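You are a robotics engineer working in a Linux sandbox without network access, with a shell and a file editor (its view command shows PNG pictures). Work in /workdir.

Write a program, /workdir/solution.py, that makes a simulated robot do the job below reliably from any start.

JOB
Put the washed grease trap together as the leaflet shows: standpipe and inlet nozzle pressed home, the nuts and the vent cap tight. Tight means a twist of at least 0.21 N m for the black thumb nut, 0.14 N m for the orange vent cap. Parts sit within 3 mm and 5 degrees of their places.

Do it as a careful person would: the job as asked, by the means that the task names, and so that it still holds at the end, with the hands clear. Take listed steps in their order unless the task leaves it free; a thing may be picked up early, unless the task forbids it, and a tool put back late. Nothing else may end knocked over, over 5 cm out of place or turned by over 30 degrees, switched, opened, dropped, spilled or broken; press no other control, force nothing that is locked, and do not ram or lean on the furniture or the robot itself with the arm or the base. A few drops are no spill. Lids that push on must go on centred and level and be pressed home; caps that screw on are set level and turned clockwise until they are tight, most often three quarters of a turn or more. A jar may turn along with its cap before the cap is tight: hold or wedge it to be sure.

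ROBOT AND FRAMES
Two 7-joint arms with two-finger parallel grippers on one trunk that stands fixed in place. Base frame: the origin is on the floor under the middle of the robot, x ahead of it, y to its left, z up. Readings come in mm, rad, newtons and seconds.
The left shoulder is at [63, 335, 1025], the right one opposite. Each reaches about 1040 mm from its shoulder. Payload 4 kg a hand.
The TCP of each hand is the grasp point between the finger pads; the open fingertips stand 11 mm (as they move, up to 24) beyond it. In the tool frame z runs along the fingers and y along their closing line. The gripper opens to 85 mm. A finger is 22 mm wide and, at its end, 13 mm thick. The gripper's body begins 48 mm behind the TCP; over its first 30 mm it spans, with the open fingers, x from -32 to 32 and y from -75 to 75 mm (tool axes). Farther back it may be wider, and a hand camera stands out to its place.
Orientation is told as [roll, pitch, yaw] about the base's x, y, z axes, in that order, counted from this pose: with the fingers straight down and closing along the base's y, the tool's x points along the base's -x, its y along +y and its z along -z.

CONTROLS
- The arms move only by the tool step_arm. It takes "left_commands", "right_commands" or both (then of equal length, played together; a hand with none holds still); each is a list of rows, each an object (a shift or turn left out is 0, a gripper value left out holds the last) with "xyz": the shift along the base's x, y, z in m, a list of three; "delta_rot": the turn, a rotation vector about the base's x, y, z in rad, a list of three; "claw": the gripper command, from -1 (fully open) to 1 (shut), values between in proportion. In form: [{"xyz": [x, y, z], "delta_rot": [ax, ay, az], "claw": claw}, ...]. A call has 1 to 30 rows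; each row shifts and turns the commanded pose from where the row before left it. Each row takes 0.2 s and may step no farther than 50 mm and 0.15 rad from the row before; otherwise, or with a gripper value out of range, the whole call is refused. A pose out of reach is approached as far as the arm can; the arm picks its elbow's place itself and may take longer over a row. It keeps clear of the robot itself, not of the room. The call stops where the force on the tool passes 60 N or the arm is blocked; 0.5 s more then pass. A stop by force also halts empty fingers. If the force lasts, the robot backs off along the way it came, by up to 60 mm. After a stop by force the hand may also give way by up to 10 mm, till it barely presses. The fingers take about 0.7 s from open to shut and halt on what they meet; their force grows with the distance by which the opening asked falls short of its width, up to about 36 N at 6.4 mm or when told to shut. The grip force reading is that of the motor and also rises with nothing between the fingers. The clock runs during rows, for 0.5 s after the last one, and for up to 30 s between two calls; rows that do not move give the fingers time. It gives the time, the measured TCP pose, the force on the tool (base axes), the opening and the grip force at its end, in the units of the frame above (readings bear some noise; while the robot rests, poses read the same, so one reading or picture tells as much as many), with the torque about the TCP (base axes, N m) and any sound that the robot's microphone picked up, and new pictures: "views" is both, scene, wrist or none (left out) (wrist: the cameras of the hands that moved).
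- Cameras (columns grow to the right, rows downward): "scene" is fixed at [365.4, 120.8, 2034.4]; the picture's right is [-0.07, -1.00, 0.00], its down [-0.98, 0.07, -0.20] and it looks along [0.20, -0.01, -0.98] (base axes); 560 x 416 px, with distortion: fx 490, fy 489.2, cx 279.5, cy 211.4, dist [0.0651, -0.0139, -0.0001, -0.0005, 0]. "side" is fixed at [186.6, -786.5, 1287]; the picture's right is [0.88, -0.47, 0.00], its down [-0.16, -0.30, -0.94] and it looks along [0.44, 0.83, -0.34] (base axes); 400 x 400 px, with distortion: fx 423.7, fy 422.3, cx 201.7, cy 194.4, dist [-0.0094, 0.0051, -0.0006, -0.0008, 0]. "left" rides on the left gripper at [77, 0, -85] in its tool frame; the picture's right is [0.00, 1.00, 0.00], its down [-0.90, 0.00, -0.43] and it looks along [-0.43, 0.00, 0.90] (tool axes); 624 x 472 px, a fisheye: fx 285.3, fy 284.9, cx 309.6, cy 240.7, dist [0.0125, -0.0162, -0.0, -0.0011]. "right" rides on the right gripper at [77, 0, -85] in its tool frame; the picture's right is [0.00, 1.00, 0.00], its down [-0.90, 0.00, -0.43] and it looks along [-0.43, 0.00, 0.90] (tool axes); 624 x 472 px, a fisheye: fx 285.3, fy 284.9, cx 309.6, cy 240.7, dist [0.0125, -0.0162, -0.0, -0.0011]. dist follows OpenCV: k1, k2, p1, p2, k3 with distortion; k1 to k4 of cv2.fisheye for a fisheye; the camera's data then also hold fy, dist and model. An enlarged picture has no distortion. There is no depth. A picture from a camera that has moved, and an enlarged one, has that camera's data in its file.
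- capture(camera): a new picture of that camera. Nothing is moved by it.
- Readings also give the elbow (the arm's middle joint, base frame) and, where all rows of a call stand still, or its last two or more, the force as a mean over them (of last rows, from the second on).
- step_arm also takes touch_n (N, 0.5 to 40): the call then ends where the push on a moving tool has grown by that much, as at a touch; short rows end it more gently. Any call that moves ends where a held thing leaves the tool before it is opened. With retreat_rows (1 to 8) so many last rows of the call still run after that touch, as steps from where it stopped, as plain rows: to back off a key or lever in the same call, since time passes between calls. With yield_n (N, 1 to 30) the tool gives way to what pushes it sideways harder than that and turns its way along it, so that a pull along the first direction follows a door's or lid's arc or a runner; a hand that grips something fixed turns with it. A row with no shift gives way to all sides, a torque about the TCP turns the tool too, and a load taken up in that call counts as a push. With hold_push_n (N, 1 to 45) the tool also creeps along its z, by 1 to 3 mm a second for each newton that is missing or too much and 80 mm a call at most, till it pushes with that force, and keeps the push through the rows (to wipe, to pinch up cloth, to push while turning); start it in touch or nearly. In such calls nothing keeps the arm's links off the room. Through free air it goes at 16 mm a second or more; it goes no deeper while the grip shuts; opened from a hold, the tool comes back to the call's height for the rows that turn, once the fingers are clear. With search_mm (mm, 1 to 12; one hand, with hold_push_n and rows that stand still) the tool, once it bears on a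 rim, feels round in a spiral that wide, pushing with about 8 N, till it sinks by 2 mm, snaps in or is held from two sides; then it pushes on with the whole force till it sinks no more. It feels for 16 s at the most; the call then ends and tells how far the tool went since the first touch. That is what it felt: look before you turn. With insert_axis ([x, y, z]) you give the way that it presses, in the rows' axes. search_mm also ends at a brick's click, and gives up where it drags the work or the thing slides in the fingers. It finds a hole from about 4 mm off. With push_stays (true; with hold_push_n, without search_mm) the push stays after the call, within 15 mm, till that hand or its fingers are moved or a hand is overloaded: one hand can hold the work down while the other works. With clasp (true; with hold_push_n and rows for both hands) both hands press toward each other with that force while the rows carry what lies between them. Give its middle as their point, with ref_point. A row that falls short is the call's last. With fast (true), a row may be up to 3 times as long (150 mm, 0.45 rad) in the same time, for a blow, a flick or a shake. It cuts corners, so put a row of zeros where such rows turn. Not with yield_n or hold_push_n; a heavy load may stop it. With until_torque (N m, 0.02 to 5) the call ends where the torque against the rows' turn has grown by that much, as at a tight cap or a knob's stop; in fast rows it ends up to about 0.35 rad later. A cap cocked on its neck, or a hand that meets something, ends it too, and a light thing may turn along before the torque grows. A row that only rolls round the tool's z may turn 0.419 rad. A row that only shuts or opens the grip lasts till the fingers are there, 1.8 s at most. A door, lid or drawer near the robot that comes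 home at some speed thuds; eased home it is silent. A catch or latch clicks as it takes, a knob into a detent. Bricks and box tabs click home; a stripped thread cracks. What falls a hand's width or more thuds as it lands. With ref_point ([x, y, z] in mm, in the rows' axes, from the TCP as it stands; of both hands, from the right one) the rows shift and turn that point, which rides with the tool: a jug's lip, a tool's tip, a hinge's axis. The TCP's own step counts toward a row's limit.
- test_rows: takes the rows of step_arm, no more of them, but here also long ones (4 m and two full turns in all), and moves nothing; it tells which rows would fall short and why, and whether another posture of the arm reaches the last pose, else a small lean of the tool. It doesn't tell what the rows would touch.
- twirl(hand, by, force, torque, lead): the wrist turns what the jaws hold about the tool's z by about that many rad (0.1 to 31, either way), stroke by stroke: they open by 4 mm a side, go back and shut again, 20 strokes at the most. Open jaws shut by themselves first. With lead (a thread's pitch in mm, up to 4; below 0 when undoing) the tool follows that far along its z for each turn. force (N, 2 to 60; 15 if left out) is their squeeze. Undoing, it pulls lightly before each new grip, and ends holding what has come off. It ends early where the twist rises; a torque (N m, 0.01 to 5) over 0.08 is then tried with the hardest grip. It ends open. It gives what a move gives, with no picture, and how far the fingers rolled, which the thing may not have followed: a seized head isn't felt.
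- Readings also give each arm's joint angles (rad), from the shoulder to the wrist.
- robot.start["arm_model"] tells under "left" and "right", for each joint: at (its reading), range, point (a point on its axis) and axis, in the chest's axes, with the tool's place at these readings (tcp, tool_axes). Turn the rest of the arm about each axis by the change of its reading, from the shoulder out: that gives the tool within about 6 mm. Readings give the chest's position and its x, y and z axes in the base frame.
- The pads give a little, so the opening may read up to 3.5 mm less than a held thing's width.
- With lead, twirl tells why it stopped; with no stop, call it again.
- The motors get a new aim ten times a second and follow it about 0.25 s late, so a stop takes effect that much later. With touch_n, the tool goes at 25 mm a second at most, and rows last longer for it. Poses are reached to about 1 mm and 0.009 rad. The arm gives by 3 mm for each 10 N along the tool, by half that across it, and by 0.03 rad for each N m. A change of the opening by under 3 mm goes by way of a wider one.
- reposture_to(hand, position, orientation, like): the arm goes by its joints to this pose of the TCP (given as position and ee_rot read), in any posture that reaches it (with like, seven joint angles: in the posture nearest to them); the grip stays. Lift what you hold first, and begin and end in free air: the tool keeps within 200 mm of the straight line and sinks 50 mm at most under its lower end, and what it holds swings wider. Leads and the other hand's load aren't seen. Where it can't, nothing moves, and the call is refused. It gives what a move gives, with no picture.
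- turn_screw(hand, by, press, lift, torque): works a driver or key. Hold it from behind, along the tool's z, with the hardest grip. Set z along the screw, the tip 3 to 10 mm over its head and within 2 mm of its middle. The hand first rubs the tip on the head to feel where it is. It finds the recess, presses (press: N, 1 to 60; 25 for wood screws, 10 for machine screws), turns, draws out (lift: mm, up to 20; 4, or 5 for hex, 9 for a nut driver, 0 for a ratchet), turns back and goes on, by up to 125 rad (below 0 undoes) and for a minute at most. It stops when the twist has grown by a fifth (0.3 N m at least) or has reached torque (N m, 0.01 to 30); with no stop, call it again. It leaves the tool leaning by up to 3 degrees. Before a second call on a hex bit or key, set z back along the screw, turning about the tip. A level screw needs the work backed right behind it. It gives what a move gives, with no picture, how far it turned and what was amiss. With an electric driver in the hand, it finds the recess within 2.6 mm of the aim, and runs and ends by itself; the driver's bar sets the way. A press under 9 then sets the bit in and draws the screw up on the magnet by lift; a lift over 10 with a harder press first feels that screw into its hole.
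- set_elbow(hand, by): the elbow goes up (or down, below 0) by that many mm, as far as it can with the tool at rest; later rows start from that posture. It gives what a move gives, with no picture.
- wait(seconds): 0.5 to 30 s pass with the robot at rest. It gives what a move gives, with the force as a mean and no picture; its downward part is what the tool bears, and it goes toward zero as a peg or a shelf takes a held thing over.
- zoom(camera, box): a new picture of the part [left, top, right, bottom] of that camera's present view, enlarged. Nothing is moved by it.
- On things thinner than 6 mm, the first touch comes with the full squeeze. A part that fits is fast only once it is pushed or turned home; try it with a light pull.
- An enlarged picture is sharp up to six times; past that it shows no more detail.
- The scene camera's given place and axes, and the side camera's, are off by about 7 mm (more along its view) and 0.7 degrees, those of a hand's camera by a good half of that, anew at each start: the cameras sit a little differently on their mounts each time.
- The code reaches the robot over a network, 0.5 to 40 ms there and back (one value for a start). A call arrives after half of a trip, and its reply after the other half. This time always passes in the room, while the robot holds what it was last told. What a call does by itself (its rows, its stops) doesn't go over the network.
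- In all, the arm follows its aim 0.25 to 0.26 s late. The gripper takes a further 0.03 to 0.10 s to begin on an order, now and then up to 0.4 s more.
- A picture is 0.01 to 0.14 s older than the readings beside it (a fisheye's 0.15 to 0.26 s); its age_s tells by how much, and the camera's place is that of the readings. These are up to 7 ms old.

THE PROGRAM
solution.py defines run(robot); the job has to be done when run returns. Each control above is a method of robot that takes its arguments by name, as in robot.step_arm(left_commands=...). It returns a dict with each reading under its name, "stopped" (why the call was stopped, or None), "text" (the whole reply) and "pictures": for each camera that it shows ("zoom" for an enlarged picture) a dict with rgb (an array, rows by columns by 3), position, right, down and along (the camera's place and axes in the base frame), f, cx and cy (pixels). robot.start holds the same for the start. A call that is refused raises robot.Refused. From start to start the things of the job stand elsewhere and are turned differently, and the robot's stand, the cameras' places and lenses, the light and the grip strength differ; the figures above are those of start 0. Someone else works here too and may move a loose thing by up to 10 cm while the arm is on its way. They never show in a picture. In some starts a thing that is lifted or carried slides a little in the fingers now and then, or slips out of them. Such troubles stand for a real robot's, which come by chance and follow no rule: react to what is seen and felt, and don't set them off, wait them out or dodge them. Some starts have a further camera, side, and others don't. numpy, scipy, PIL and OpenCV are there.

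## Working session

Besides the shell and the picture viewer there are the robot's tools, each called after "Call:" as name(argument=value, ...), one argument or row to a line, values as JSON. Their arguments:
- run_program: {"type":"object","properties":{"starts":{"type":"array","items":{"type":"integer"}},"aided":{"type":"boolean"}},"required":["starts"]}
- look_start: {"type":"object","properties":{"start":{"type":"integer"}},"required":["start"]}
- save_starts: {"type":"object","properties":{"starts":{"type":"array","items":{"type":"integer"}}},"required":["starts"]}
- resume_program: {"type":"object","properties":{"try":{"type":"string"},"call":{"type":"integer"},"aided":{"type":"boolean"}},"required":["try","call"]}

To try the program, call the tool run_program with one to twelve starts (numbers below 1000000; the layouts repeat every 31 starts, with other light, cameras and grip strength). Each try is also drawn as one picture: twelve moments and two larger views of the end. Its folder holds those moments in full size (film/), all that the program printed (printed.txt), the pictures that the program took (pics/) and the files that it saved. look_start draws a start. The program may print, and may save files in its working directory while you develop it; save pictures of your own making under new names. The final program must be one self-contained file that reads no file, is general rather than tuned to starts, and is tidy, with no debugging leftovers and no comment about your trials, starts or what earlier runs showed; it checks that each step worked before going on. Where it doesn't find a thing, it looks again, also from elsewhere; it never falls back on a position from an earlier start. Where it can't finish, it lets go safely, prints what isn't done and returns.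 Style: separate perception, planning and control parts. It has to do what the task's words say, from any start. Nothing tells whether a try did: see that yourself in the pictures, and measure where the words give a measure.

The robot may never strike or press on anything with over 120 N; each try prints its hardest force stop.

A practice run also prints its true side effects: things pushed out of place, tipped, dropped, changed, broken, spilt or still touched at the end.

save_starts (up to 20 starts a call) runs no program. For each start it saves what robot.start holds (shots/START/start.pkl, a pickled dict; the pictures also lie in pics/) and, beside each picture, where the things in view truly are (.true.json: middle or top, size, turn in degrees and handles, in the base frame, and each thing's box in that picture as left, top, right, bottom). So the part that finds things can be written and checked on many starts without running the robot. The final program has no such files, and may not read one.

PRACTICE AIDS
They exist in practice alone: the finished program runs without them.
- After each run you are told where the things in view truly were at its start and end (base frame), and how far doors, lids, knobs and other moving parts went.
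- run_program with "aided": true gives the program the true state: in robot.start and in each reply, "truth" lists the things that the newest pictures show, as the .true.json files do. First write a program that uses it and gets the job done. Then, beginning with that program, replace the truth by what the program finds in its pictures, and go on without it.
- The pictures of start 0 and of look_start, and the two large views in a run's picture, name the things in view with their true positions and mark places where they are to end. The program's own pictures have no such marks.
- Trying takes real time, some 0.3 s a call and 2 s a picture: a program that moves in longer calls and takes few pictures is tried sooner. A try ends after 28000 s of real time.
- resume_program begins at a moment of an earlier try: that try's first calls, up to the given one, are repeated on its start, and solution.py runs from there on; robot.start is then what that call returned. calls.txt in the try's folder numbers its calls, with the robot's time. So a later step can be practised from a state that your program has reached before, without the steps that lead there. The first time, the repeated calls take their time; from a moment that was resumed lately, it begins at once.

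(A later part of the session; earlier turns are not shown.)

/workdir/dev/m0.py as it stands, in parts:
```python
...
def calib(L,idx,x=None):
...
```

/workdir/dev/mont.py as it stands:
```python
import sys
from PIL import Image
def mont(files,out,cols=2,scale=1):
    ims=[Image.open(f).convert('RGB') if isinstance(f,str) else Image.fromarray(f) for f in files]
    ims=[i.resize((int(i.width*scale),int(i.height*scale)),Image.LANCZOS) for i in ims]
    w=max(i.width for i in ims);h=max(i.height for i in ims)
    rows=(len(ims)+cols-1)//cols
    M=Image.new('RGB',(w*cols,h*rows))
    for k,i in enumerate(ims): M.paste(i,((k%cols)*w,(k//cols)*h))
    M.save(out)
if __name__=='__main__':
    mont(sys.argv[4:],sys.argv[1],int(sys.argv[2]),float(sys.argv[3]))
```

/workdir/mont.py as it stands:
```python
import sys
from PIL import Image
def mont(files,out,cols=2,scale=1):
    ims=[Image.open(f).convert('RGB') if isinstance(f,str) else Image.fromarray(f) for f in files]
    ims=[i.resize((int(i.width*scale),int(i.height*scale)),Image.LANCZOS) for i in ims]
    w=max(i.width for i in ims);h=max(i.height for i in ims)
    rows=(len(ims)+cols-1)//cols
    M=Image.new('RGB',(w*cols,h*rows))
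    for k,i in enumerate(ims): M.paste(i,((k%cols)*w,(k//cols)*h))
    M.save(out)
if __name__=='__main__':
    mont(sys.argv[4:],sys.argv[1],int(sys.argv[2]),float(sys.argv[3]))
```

View /workdir/v/a.png

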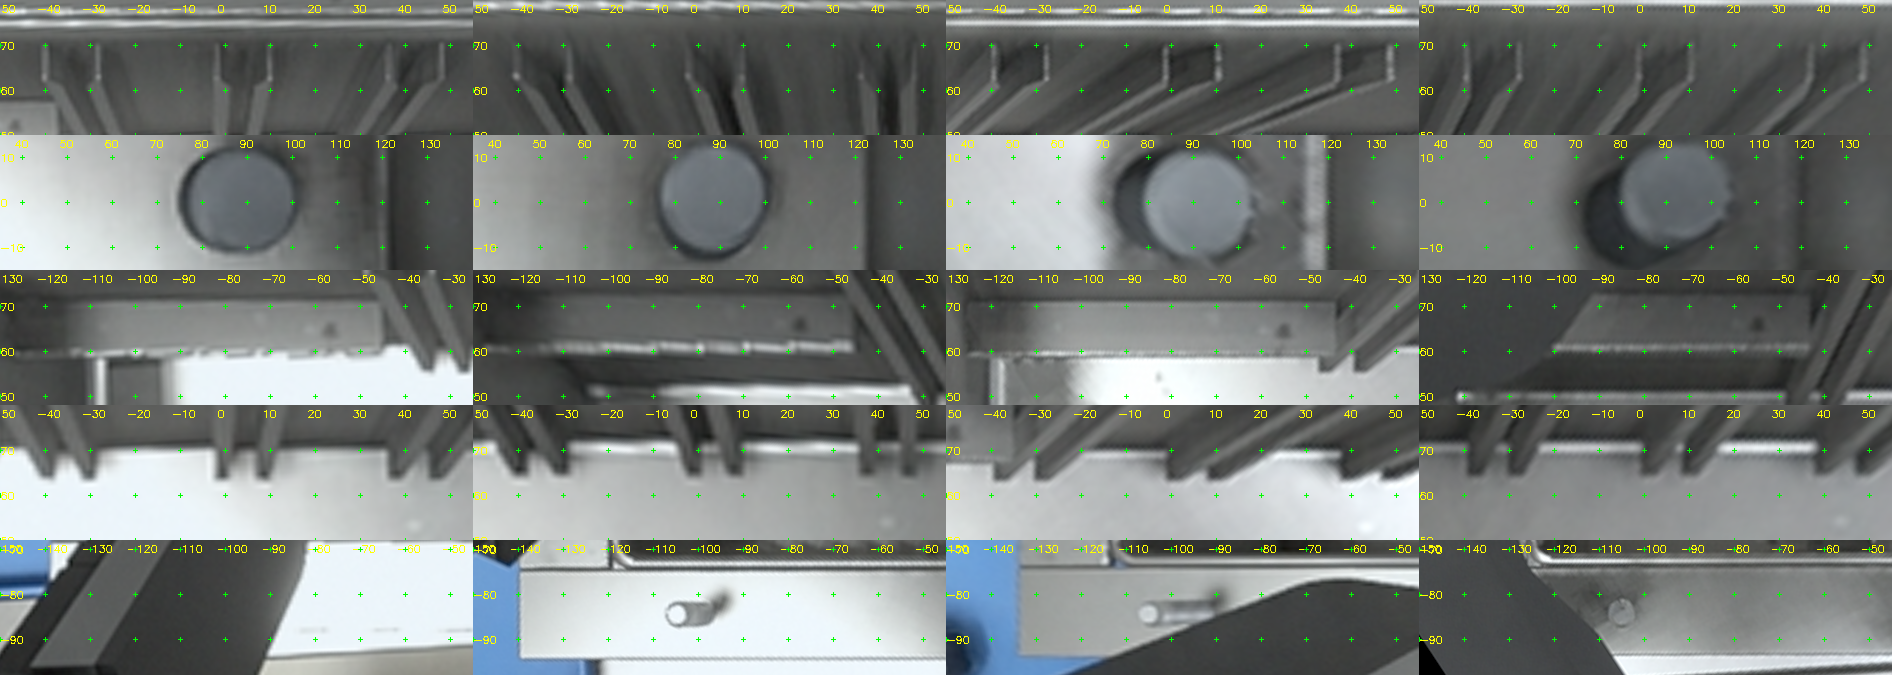

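View /workdir/v/b.png

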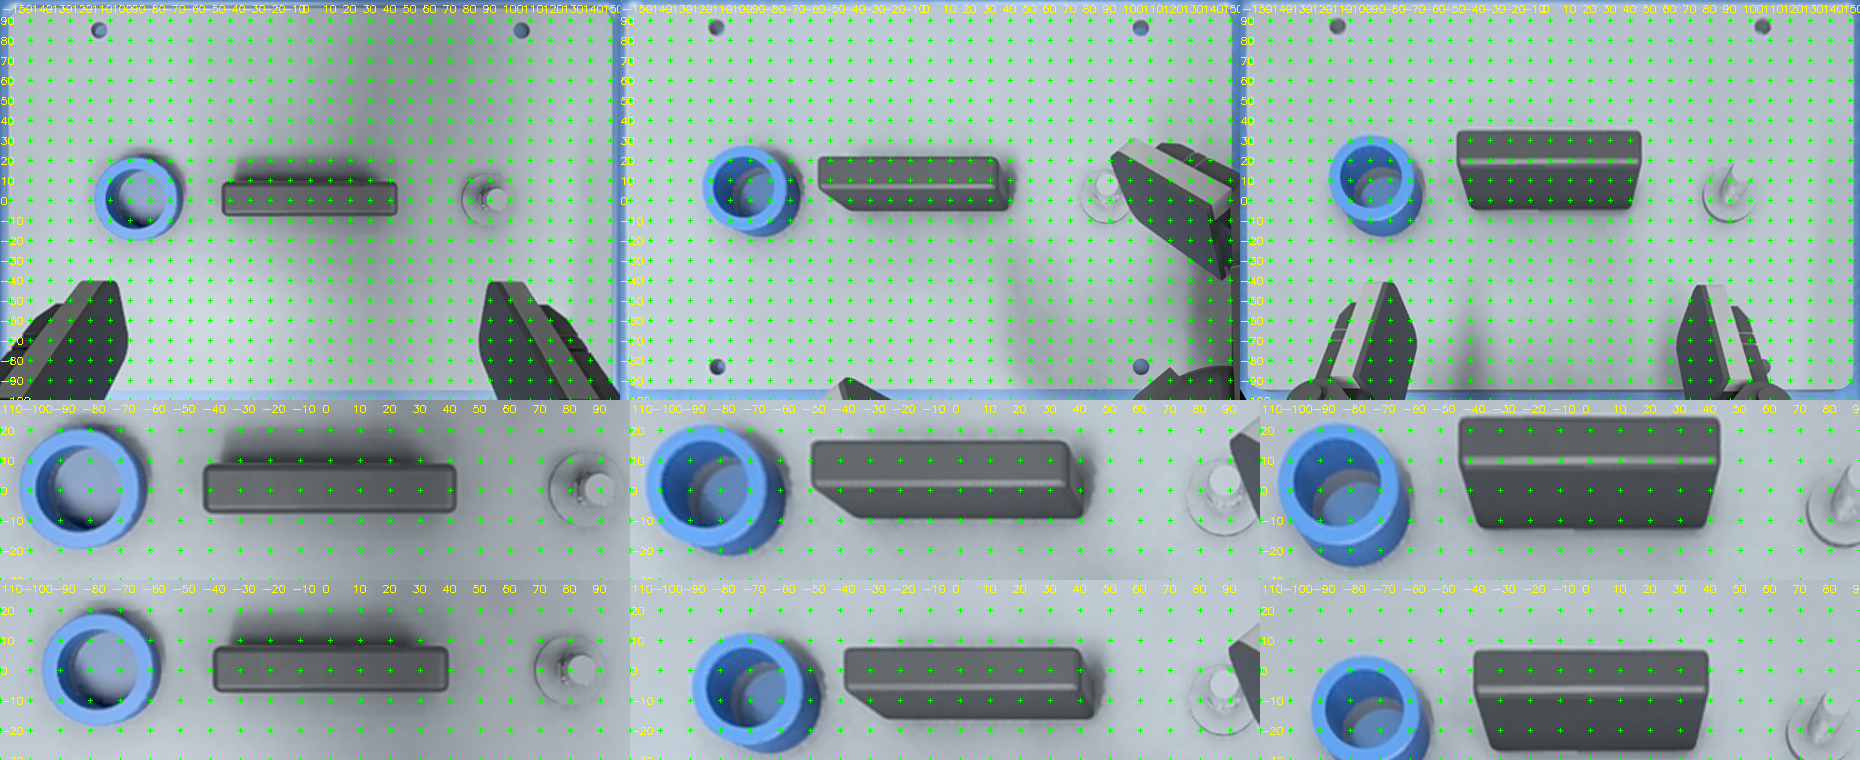

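```bash
cd /workdir
cat > dev/build.sh <<'E'
#!/bin/bash
cd /workdir; cat dev/p[0-9]*.py "$@" > solution.py; python3 -m py_compile solution.py
E
chmod +x dev/build.sh
cat > dev/p1_geom.py <<'E'
"""Puts the grease trap together as its leaflet shows.

The file has five parts: geometry, the shapes of the parts, perception, planning
and control; the job at the end strings them together. Lengths are in mm, angles
in rad, and a pose is a 4 x 4 matrix in the robot's base frame.
"""
import itertools
from dataclasses import dataclass, field

import cv2
import numpy as np
from scipy.ndimage import gaussian_filter1d, map_coordinates
from scipy.optimize import least_squares
from scipy.spatial.transform import Rotation

# ---------------------------------------------------------------------------
# Geometry
# ---------------------------------------------------------------------------

HANDS = ("left", "right")
UP = np.array([0.0, 0.0, 1.0])
DEG = np.pi / 180
FINGERS_DOWN = np.diag([1.0, -1.0, -1.0])
READING_ZERO = np.diag([-1.0, 1.0, -1.0])


class Failure(Exception):
    """A step did not work; the message says which and how."""


def unit(v):
    v = np.asarray(v, float)
    return v / np.maximum(np.linalg.norm(v, axis=-1, keepdims=True), 1e-9)


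def length(v):
    return float(np.linalg.norm(v))


def wrap(angle):
    return (angle + np.pi) % (2 * np.pi) - np.pi


def bearing(v):
    return float(np.arctan2(v[1], v[0]))


def rotation(vector):
    return cv2.Rodrigues(np.asarray(vector, float))[0]


def turn_between(a, b):
    """The rotation vector, in base axes, that takes pose a to pose b."""
    return Rotation.from_matrix(b[:3, :3] @ a[:3, :3].T).as_rotvec()


def pose(axes=np.eye(3), place=(0, 0, 0)):
    matrix = np.eye(4)
    matrix[:3, :3] = axes
    matrix[:3, 3] = place
    return matrix


def level(x=0.0, y=0.0, z=0.0, yaw=0.0):
    return pose(rotation(UP * yaw), (x, y, z))


def inverse(frame):
    return pose(frame[:3, :3].T, -frame[:3, :3].T @ frame[:3, 3])


def apply(frame, points):
    return np.asarray(points, float) @ frame[:3, :3].T + frame[:3, 3]


def shifted(frame, shift):
    return pose(frame[:3, :3], frame[:3, 3] + shift)


def raised(frame, height):
    return shifted(frame, UP * height)


def turned(frame, vector, about):
    """The pose after a turn (a rotation vector in base axes) about a point."""
    turn = rotation(vector)
    return pose(turn @ frame[:3, :3], about + turn @ (frame[:3, 3] - about))


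def yaw_of(frame):
    return bearing(frame[:3, 0])


def tilt_of(frame):
    return float(np.arccos(np.clip(frame[2, 2], -1, 1)))


def tool_axes(heading, lean=0.0):
    """Fingers down, the camera on the side of heading, the fingers leaning that way."""
    return rotation(UP * heading) @ rotation([0, -lean, 0]) @ FINGERS_DOWN


def between(a, b, share):
    axes = rotation(turn_between(a, b) * share) @ a[:3, :3]
    return pose(axes, a[:3, 3] + share * (b[:3, 3] - a[:3, 3]))


E
cat > dev/x1.py <<'E'
import pickle,time
def show(tag,*a): print(tag,*[np.round(x,1) if isinstance(x,(np.ndarray,float)) else x for x in a])
E
cat > dev/p4_kin.py <<'E'
# ---------------------------------------------------------------------------
# Planning: what an arm reaches, and by which way
# ---------------------------------------------------------------------------

CAMERA_PLACE = np.array([77.0, 0.0, -85.0])
CAMERA_LOOK = unit([-0.43, 0.0, 0.9028])


class Reach:
    """One arm as two links and a wrist, with its elbow up."""

    def __init__(self, start, hand):
        model = start["arm_model"][hand]
        points = np.array(model["point"]) + start["chest position"]
        tcp = np.array(model["tcp"]) + start["chest position"]
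        self.model = model
        self.chest = np.array(start["chest position"])
        self.shoulder = points[1]
        self.upper = length(points[3] - points[1])
        self.fore = length(points[5] - points[3])
        self.hand_length = length(tcp - points[5])
        self.side = 1 if hand == "left" else -1

    def wrist(self, tool):
        return tool[:3, 3] - self.hand_length * tool[:3, 2]

    def elbow(self, tool):
        span = self.wrist(tool) - self.shoulder
        far = min(length(span), self.upper + self.fore - 0.01)
        along = (far ** 2 + self.upper ** 2 - self.fore ** 2) / (2 * far)
        way = unit(span)
        lift = np.sqrt(max(self.upper ** 2 - along ** 2, 0.0))
        return self.shoulder + along * way + lift * unit(UP - way[2] * way)

    def angles(self, tool):
        """The arm's stretch, the bend of its wrist and the roll of its last joint."""
        wrist = self.wrist(tool)
        forearm = unit(wrist - self.elbow(tool))
        z, y = tool[:3, 2], tool[:3, 1]
        hinge = unit(np.cross(z, forearm))
        bend = np.arccos(np.clip(forearm @ z, -1, 1))
        if np.cross(wrist - self.shoulder, UP) @ hinge < 0:
            bend = -bend
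        roll = np.arctan2(np.cross(hinge, y) @ z, hinge @ y)
        return length(wrist - self.shoulder), float(bend), float(roll)

    def slack(self, tool):
        """Room to the nearest limit, in mm or the like; below zero is out of reach."""
        stretch, bend, roll = self.angles(tool)
        return min(self.upper + self.fore - 9 - stretch, stretch - 330,
                   200 * (1.98 - bend), 200 * (bend - 0.35), 100 * (2.45 - abs(roll)))

    def facing(self, point):
        return bearing(np.asarray(point)[:2] - self.shoulder[:2])

    def joints(self, tool):
        """Joint angles near those that reach the pose with the elbow up."""
        stretch, bend, roll = self.angles(tool)
        upper = self.elbow(tool) - self.shoulder
        cosine = (stretch ** 2 - self.upper ** 2 - self.fore ** 2) / (2 * self.upper * self.fore)
        swing = self.facing(self.wrist(tool))
        pitch = np.arctan2(upper[:2] @ [np.cos(swing), np.sin(swing)], upper[2])
        return [-self.side * swing, float(pitch), 0.0, float(np.arccos(np.clip(cosine, -1, 1))),
                0.0, bend, self.side * roll]

    def drawn_in(self, tool):
        """The pose, moved level toward the shoulder as far as it takes to reach it."""
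        for _ in range(60):
            stretch, bend, _ = self.angles(tool)
            if stretch < self.upper + self.fore - 10 and bend < 1.97:
                break
            inward = (self.shoulder - self.wrist(tool)) * [1, 1, 0]
            tool = shifted(tool, 4 * unit(inward))
        return tool

    def split(self, tool):
        """A tool's axes as a lean and a heading that is wound as the last joint is."""
        z = tool[:3, 2]
        lean = unit(np.cross(-UP, z)) * np.arccos(np.clip(-z[2], -1, 1))
        heading = yaw_of(pose(rotation(-lean) @ tool[:3, :3]))
        ahead = self.facing(self.wrist(tool))
        return lean, ahead + wrap(heading - ahead)

    def line(self, a, b, step=40.0, turn=0.12):
        """Poses from a to b on a straight line, turning the way the last joint allows."""
        (lean_a, heading_a), (lean_b, heading_b) = self.split(a), self.split(b)
        shift = b[:3, 3] - a[:3, 3]
        swing = abs(heading_b - heading_a) + length(lean_b - lean_a)
        count = int(max(1, np.ceil(length(shift) / step), np.ceil(swing / turn)))
        return [pose(rotation(lean_a + s * (lean_b - lean_a))
                     @ tool_axes(heading_a + s * (heading_b - heading_a)), a[:3, 3] + s * shift)
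                for s in np.arange(1, count + 1) / count]


def view_pose(target, distance, heading, lean, roll=0.0):
    """The tool pose whose camera looks at a point from a distance."""
    axes = tool_axes(heading, lean) @ rotation(UP * roll)
    return pose(axes, target - axes @ (CAMERA_PLACE + distance * CAMERA_LOOK))


E
cat > dev/p6_ctrl.py <<'E'
# ---------------------------------------------------------------------------
# Control
# ---------------------------------------------------------------------------

FULL_OPENING = 85.0
ROWS_PER_CALL = 30


class Arm:
    """Moves one arm and reads it."""

    def __init__(self, link, hand):
        self.link = link
        self.hand = hand
        self.reach = Reach(link.robot.start, hand)

    def reading(self, name):
        return self.link.latest[f"{self.hand}_{name}"]

    @property
    def tool(self):
        axes = Rotation.from_euler("xyz", self.reading("ee_rot")).as_matrix() @ READING_ZERO
        return pose(axes, self.reading("position"))

    @property
    def opening(self):
        return self.reading("gripper_width")

    @property
    def force(self):
        return np.array(self.reading("ft_force"))

    def play(self, rows, **options):
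        """Plays rows in as few calls as may be; returns why it stopped early, or None."""
        for first in range(0, len(rows), ROWS_PER_CALL):
            commands = {f"{self.hand}_commands": rows[first:first + ROWS_PER_CALL]}
            reply = self.link.call("step_arm", **commands, **options)
            if reply["stopped"]:
                return reply["stopped"]
        return None

    def rows(self, poses):
        rows, last = [], self.tool
        for goal in poses:
            shift, turn = goal[:3, 3] - last[:3, 3], turn_between(last, goal)
            count = int(max(1, np.ceil(length(shift) / 49), np.ceil(length(turn) / 0.148)))
            rows += [{"xyz": (shift / count / 1000).tolist(),
                      "delta_rot": (turn / count).tolist()}] * count
            last = goal
        return rows

    def follow(self, poses, **options):
        return self.play(self.rows(poses) + [{}], **options)

    def move(self, goal, step=40.0, **options):
        return self.follow(self.reach.line(self.tool, goal, step), **options)

    def error(self, goal):
        tool = self.tool
        return length(goal[:3, 3] - tool[:3, 3]), length(turn_between(tool, goal))

    def reposture(self, goal):
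        angles = Rotation.from_matrix(goal[:3, :3] @ READING_ZERO).as_euler("xyz")
        self.link.call("reposture_to", hand=self.hand, position=goal[:3, 3].tolist(),
                       orientation=angles.tolist(), like=self.reach.joints(goal))

    def grip(self, opening):
        claw = float(np.clip(1 - 2 * opening / FULL_OPENING, -1, 1))
        self.play([{"claw": claw}, {}])


class Link:
    """The line to the robot; keeps its latest readings."""

    def __init__(self, robot):
        self.robot = robot
        self.latest = robot.start

    def call(self, control, **arguments):
        reply = getattr(self.robot, control)(**arguments)
        if "left_position" in reply:
            self.latest = reply
        return reply


E
cat > dev/x2.py <<'E'
def run(robot):
    link=Link(robot); A={h:Arm(link,h) for h in HANDS}; log=[]
    def st(a,goal):
        t=a.tool
        print(a.hand,link.latest['time_s'],np.round(t[:3,3]-goal[:3,3],1),np.round(turn_between(goal,t)/DEG,1),'q',np.round(a.reading('joint angles'),2),'pred',np.round(a.reach.joints(t),2),'elb',np.round(a.reading('elbow')-a.reach.elbow(t)),'slack',round(a.reach.slack(goal)))
    def view(h,tag,target,dist,heading,tilt,spin=0,box=[125,55,495,425]):
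        a=A[h]; g=view_pose(np.array(target,float),dist,heading*DEG,tilt*DEG,spin*DEG)
        if a.reach.slack(g)<-20: print('skip',tag,a.reach.angles(g)); return
        a.move(g); link.call('wait',seconds=.5); st(a,g)
        r=robot.zoom(camera=h,box=box)
        log.append(dict(tag=tag,hand=h,pic=r['pictures']['zoom'],pose=a.tool))
    for h,y in(('left',450),('right',-400)):
        g=pose(tool_axes(0,10*DEG),(400,y,1150)); A[h].reposture(g); st(A[h],g)
    T=[599,16,965]
    for hd,ti,sp,d in [(0,20,0,270),(30,35,0,300),(30,15,70,260),(30,15,-70,260),(30,8,-120,240),(30,8,110,240)]:
        view('right','tank',T,d,hd,ti,sp)
    for hd,ti,sp,d in [(0,25,0,250),(90,45,0,290),(-50,40,0,260),(0,0,0,230)]:
        view('right','baffles',[582,-238,920],d,hd,ti,sp,[156,85,468,397])
    for hd,ti,sp,d in [(0,25,0,240),(50,45,0,240),(-30,45,0,260)]:
        view('right','basket',[732,-280,890],d,hd,ti,sp,[200,130,420,350])
    A['right'].move(pose(tool_axes(0,20*DEG),(520,-400,1030)))
    for hd,ti,sp,d in [(0,25,0,220),(0,-20,0,220)]:
        view('right','nozzle',[558,-338,870],d,hd,ti,sp,[250,180,370,300])
    for hd,ti,sp,d in [(0,25,0,220),(0,-20,0,220)]:
        view('right','bell',[654,-513,866],d,hd,ti,sp,[250,180,370,300])
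    pickle.dump(log,open('log.pkl','wb'))
E
dev/build.sh dev/x1.py dev/x2.py
```

```text
(no output)
```

Call:
run_program(
  starts=[1],
)

```text
start 1: the program ran to its end; ended at 94 s after 53 calls; force stops 0; side effects: none; picture: runs/006_start1/film.png
truly, at the start (base frame, mm): steel grease trap tank middle [599.0, 16.0, 912.0], turned -93.0 degrees; green baffle middle [582.0, -193.0, 901.0], turned -90.0 degrees; yellow baffle middle [582.0, -283.0, 901.0], turned -90.0 degrees; green baffle middle [582.0, -238.0, 901.0], turned -90.0 degrees; red siphon bell middle [654.0, -513.0, 866.0], turned 173.0 degrees; steel strainer basket middle [732.0, -250.0, 875.0], turned 0.0 degrees; grey trap lid middle [710.0, 365.0, 859.0], turned -90.0 degrees; white standpipe middle [741.0, -361.0, 888.0], turned -61.0 degrees; black thumb nut middle [511.0, 297.0, 852.0], turned 102.0 degrees; black thumb nut middle [540.0, 354.0, 852.0], turned -108.0 degrees; black thumb nut middle [566.0, 476.0, 852.0], turned 24.0 degrees; black thumb nut middle [615.0, 605.0, 848.0], turned 87.0 degrees; blue inlet nozzle middle [558.0, -338.0, 871.0], turned 77.0 degrees; orange vent cap middle [550.0, 587.0, 849.0], turned -168.0 degrees
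truly, at the end (base frame, mm): steel grease trap tank middle [599.0, 16.0, 912.0], turned -93.0 degrees; green baffle middle [582.0, -193.0, 901.0], turned -90.0 degrees; yellow baffle middle [582.0, -283.0, 901.0], turned -90.0 degrees; green baffle middle [582.0, -238.0, 901.0], turned -90.0 degrees; red siphon bell middle [654.0, -513.0, 866.0], turned 173.0 degrees; steel strainer basket middle [732.0, -250.0, 875.0], turned 0.0 degrees; grey trap lid middle [710.0, 365.0, 859.0], turned -90.0 degrees; white standpipe middle [741.0, -361.0, 888.0], turned -61.0 degrees; black thumb nut middle [511.0, 297.0, 852.0], turned 102.0 degrees; black thumb nut middle [540.0, 354.0, 852.0], turned -108.0 degrees; black thumb nut middle [566.0, 476.0, 852.0], turned 24.0 degrees; black thumb nut middle [615.0, 605.0, 848.0], turned 87.0 degrees; blue inlet nozzle middle [558.0, -338.0, 871.0], turned 77.0 degrees; orange vent cap middle [550.0, 587.0, 849.0], turned -168.0 degrees; grey draining tray middle [642.0, -295.0, 857.0], turned -90.0 degrees; tongs middle [886.0, -560.0, 855.0], turned 0.0 degrees
.22  0.    1.47  0.    0.84 -0.11] elb [ 33. -38.  -4.] slack 100
right 27.5 [ 1.2 -0.8  1.1] [ 0.  -0.1  0.3] q [ 0.38  0.57 -0.3   0.92  0.18  1.41 -1.31] pred [ 0.52  0.56  0.    0.91  0.    1.41 -1.21] elb [ 18. -27.   0.] slack 64
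right 33.4 [ 0.3 -1.3 -1.7] [ 0.  0. -0.] q [ 0.31  0.66 -0.78  0.9   0.55  1.48  0.84] pred [0.64 0.57 0.   0.9  0.   1.41 1.1 ] elb [ 63. -59. -17.] slack 61
right 37.0 [-0.7  0.9  1.3] [ 0.1  0.1 -0.1] q [ 0.32  0.77 -0.89  0.76  0.64  1.66  1.72] pred [0.62 0.67 0.   0.75 0.   1.58 2.  ] elb [ 67. -65. -23.] slack 41
right 46.2 [-0.5 -1.1  0.4] [ 0.1 -0.1  0. ] q [ 0.46  0.66 -0.19  0.78  0.13  1.57 -1.98] pred [ 0.54  0.67  0.    0.75  0.    1.58 -1.93] elb [ 13. -19.   6.] slack 40
right 50.9 [-0.6  0.3 -0.2] [-0.  -0.  -0.1] q [-0.07  0.2  -0.39  1.71  0.26  0.85 -0.43] pred [ 0.26  0.18  0.    1.71  0.    0.84 -0.34] elb [  7. -26.  -1.] slack 97
right 56.9 [-0.8 -0.7  0. ] [ 0.2  0.2 -0.1] q [-0.79  0.82 -0.91  1.09 -0.18  1.52  1.63] pred [-0.39  0.66  0.    1.1   0.    1.7   1.98] elb [ -30. -120.  -39.] slack 47
right 65.5 [-1.1 -1.  -0.3] [-0.1  0.2  0.2] q [ 0.6   0.41 -0.15  1.54  0.79  1.32 -1.86] pred [ 0.71  0.42  0.    1.53  0.    1.29 -1.82] elb [ 13. -17.   1.] slack 62
right 70.1 [-0.   0.7 -0.6] [-0.1  0.1 -0. ] q [-0.04  0.64 -0.43  1.02  0.26  1.53 -0.33] pred [ 0.18  0.61  0.    1.01  0.    1.52 -0.18] elb [ 14. -54.  -8.] slack 82
right 72.7 [-0.7  0.2  0.5] [0.1 0.1 0.1] q [-0.15  0.56 -0.42  1.32  0.37  0.89 -0.34] pred [ 0.1   0.53  0.    1.32  0.    0.86 -0.13] elb [  8. -57.  -6.] slack 102
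right 77.0 [ 0.1 -0.8  0.5] [ 0.1  0.1 -0.4] q [-0.92  0.89 -1.13  1.44  0.17  0.74  0.95] pred [-0.34  0.6   0.    1.47  0.    0.98  1.71] elb [ -30. -178.  -75.] slack 74
right 82.8 [ 0.1 -0.6 -0.8] [ 0.  -0.1  0.3] q [ 0.62  0.47  0.25  1.66  0.84  0.7  -1.51] pred [ 0.46  0.47  0.    1.64  0.    0.79 -1.6 ] elb [-12.  25.  -2.] slack 85
right 87.4 [-0.  -0.8  0.8] [0.1 0.1 0. ] q [-0.42  0.21 -0.45  1.97  0.18  0.55 -0.14] pred [-0.01  0.19  0.    1.98  0.    0.54  0.03] elb [  1. -33.   0.] slack 37
right 90.7 [-0.6  0.9 -0.3] [ 0.1 -0.3 -0.1] q [-0.09  0.97 -0.29  0.63  0.21  1.9  -0.08] pred [-0.01  0.96  0.    0.62  0.    1.91  0.  ] elb [  3. -31.   0.] slack 12
right 94.0 [ 0.5  0.4 -0.5] [-0.5  0.4  0.3] q [-0.67  0.51 -0.42  1.56  0.1   0.7   0.29] pred [-0.38  0.47  0.    1.57  0.    0.71  0.54] elb [-19. -53.  -5.] slack 71
skip bell (813.065400459508, 2.1945699769825633, -0.2746048338553654)
```

```bash
cd /workdir; head -3 runs/006_start1/printed.txt; cat > dev/m3.py <<'E'
import sys; sys.path.insert(0,'dev')
from m0 import *
import mont
np.set_printoptions(suppress=True,linewidth=150)
L=pickle.load(open('runs/006_start1/log.pkl','rb'))
x=calib(L,range(6))
print([(i,l['tag']) for i,l in enumerate(L)])
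mont.mont([l['pic']['rgb'] for l in L if l['tag']!='tank'],'v/a.png',5,0.6)
E
python3 dev/m3.py
```

```text
left 7.0 [-0.1 -0.3  0. ] [ 0.1 -0.1  0. ] q [-0.09 -0.02  0.3   1.56 -0.06  1.44  0.4 ] pred [-0.39 -0.02  0.    1.56  0.    1.44  0.39] elb [-2.  3.  1.] slack 108
right 15.3 [-0.2 -0.1  0. ] [0.2 0.1 0.1] q [-0.35 -0.04 -0.1   1.58 -0.05  1.44  0.26] pred [-0.23 -0.04  0.    1.58  0.    1.43  0.23] elb [-1. -1. -1.] slack 110
right 19.6 [-0.  -0.1 -0.9] [-0.3  0.1 -0.3] q [ 0.54  0.61 -0.37  0.85  0.46  1.48 -0.81] pred [ 0.7   0.6   0.    0.83  0.    1.45 -0.7 ] elb [ 28. -30.  -3.] slack 53
[ 599.67   15.35 -244.91  131.37  148.44   50.19  126.49   -0.65    1.6     8.15    0.58   -0.09   -0.52    0.      0.      0.      0.      0.
    0.  ] -93.54761120552847
[(123, 0.25), (103, 0.14), (118, 0.11), (124, 0.14), (98, 0.29), (115, 0.14)]
[(0, 'tank'), (1, 'tank'), (2, 'tank'), (3, 'tank'), (4, 'tank'), (5, 'tank'), (6, 'baffles'), (7, 'baffles'), (8, 'baffles'), (9, 'baffles'), (10, 'basket'), (11, 'basket'), (12, 'basket'), (13, 'nozzle'), (14, 'nozzle'), (15, 'bell')]
```

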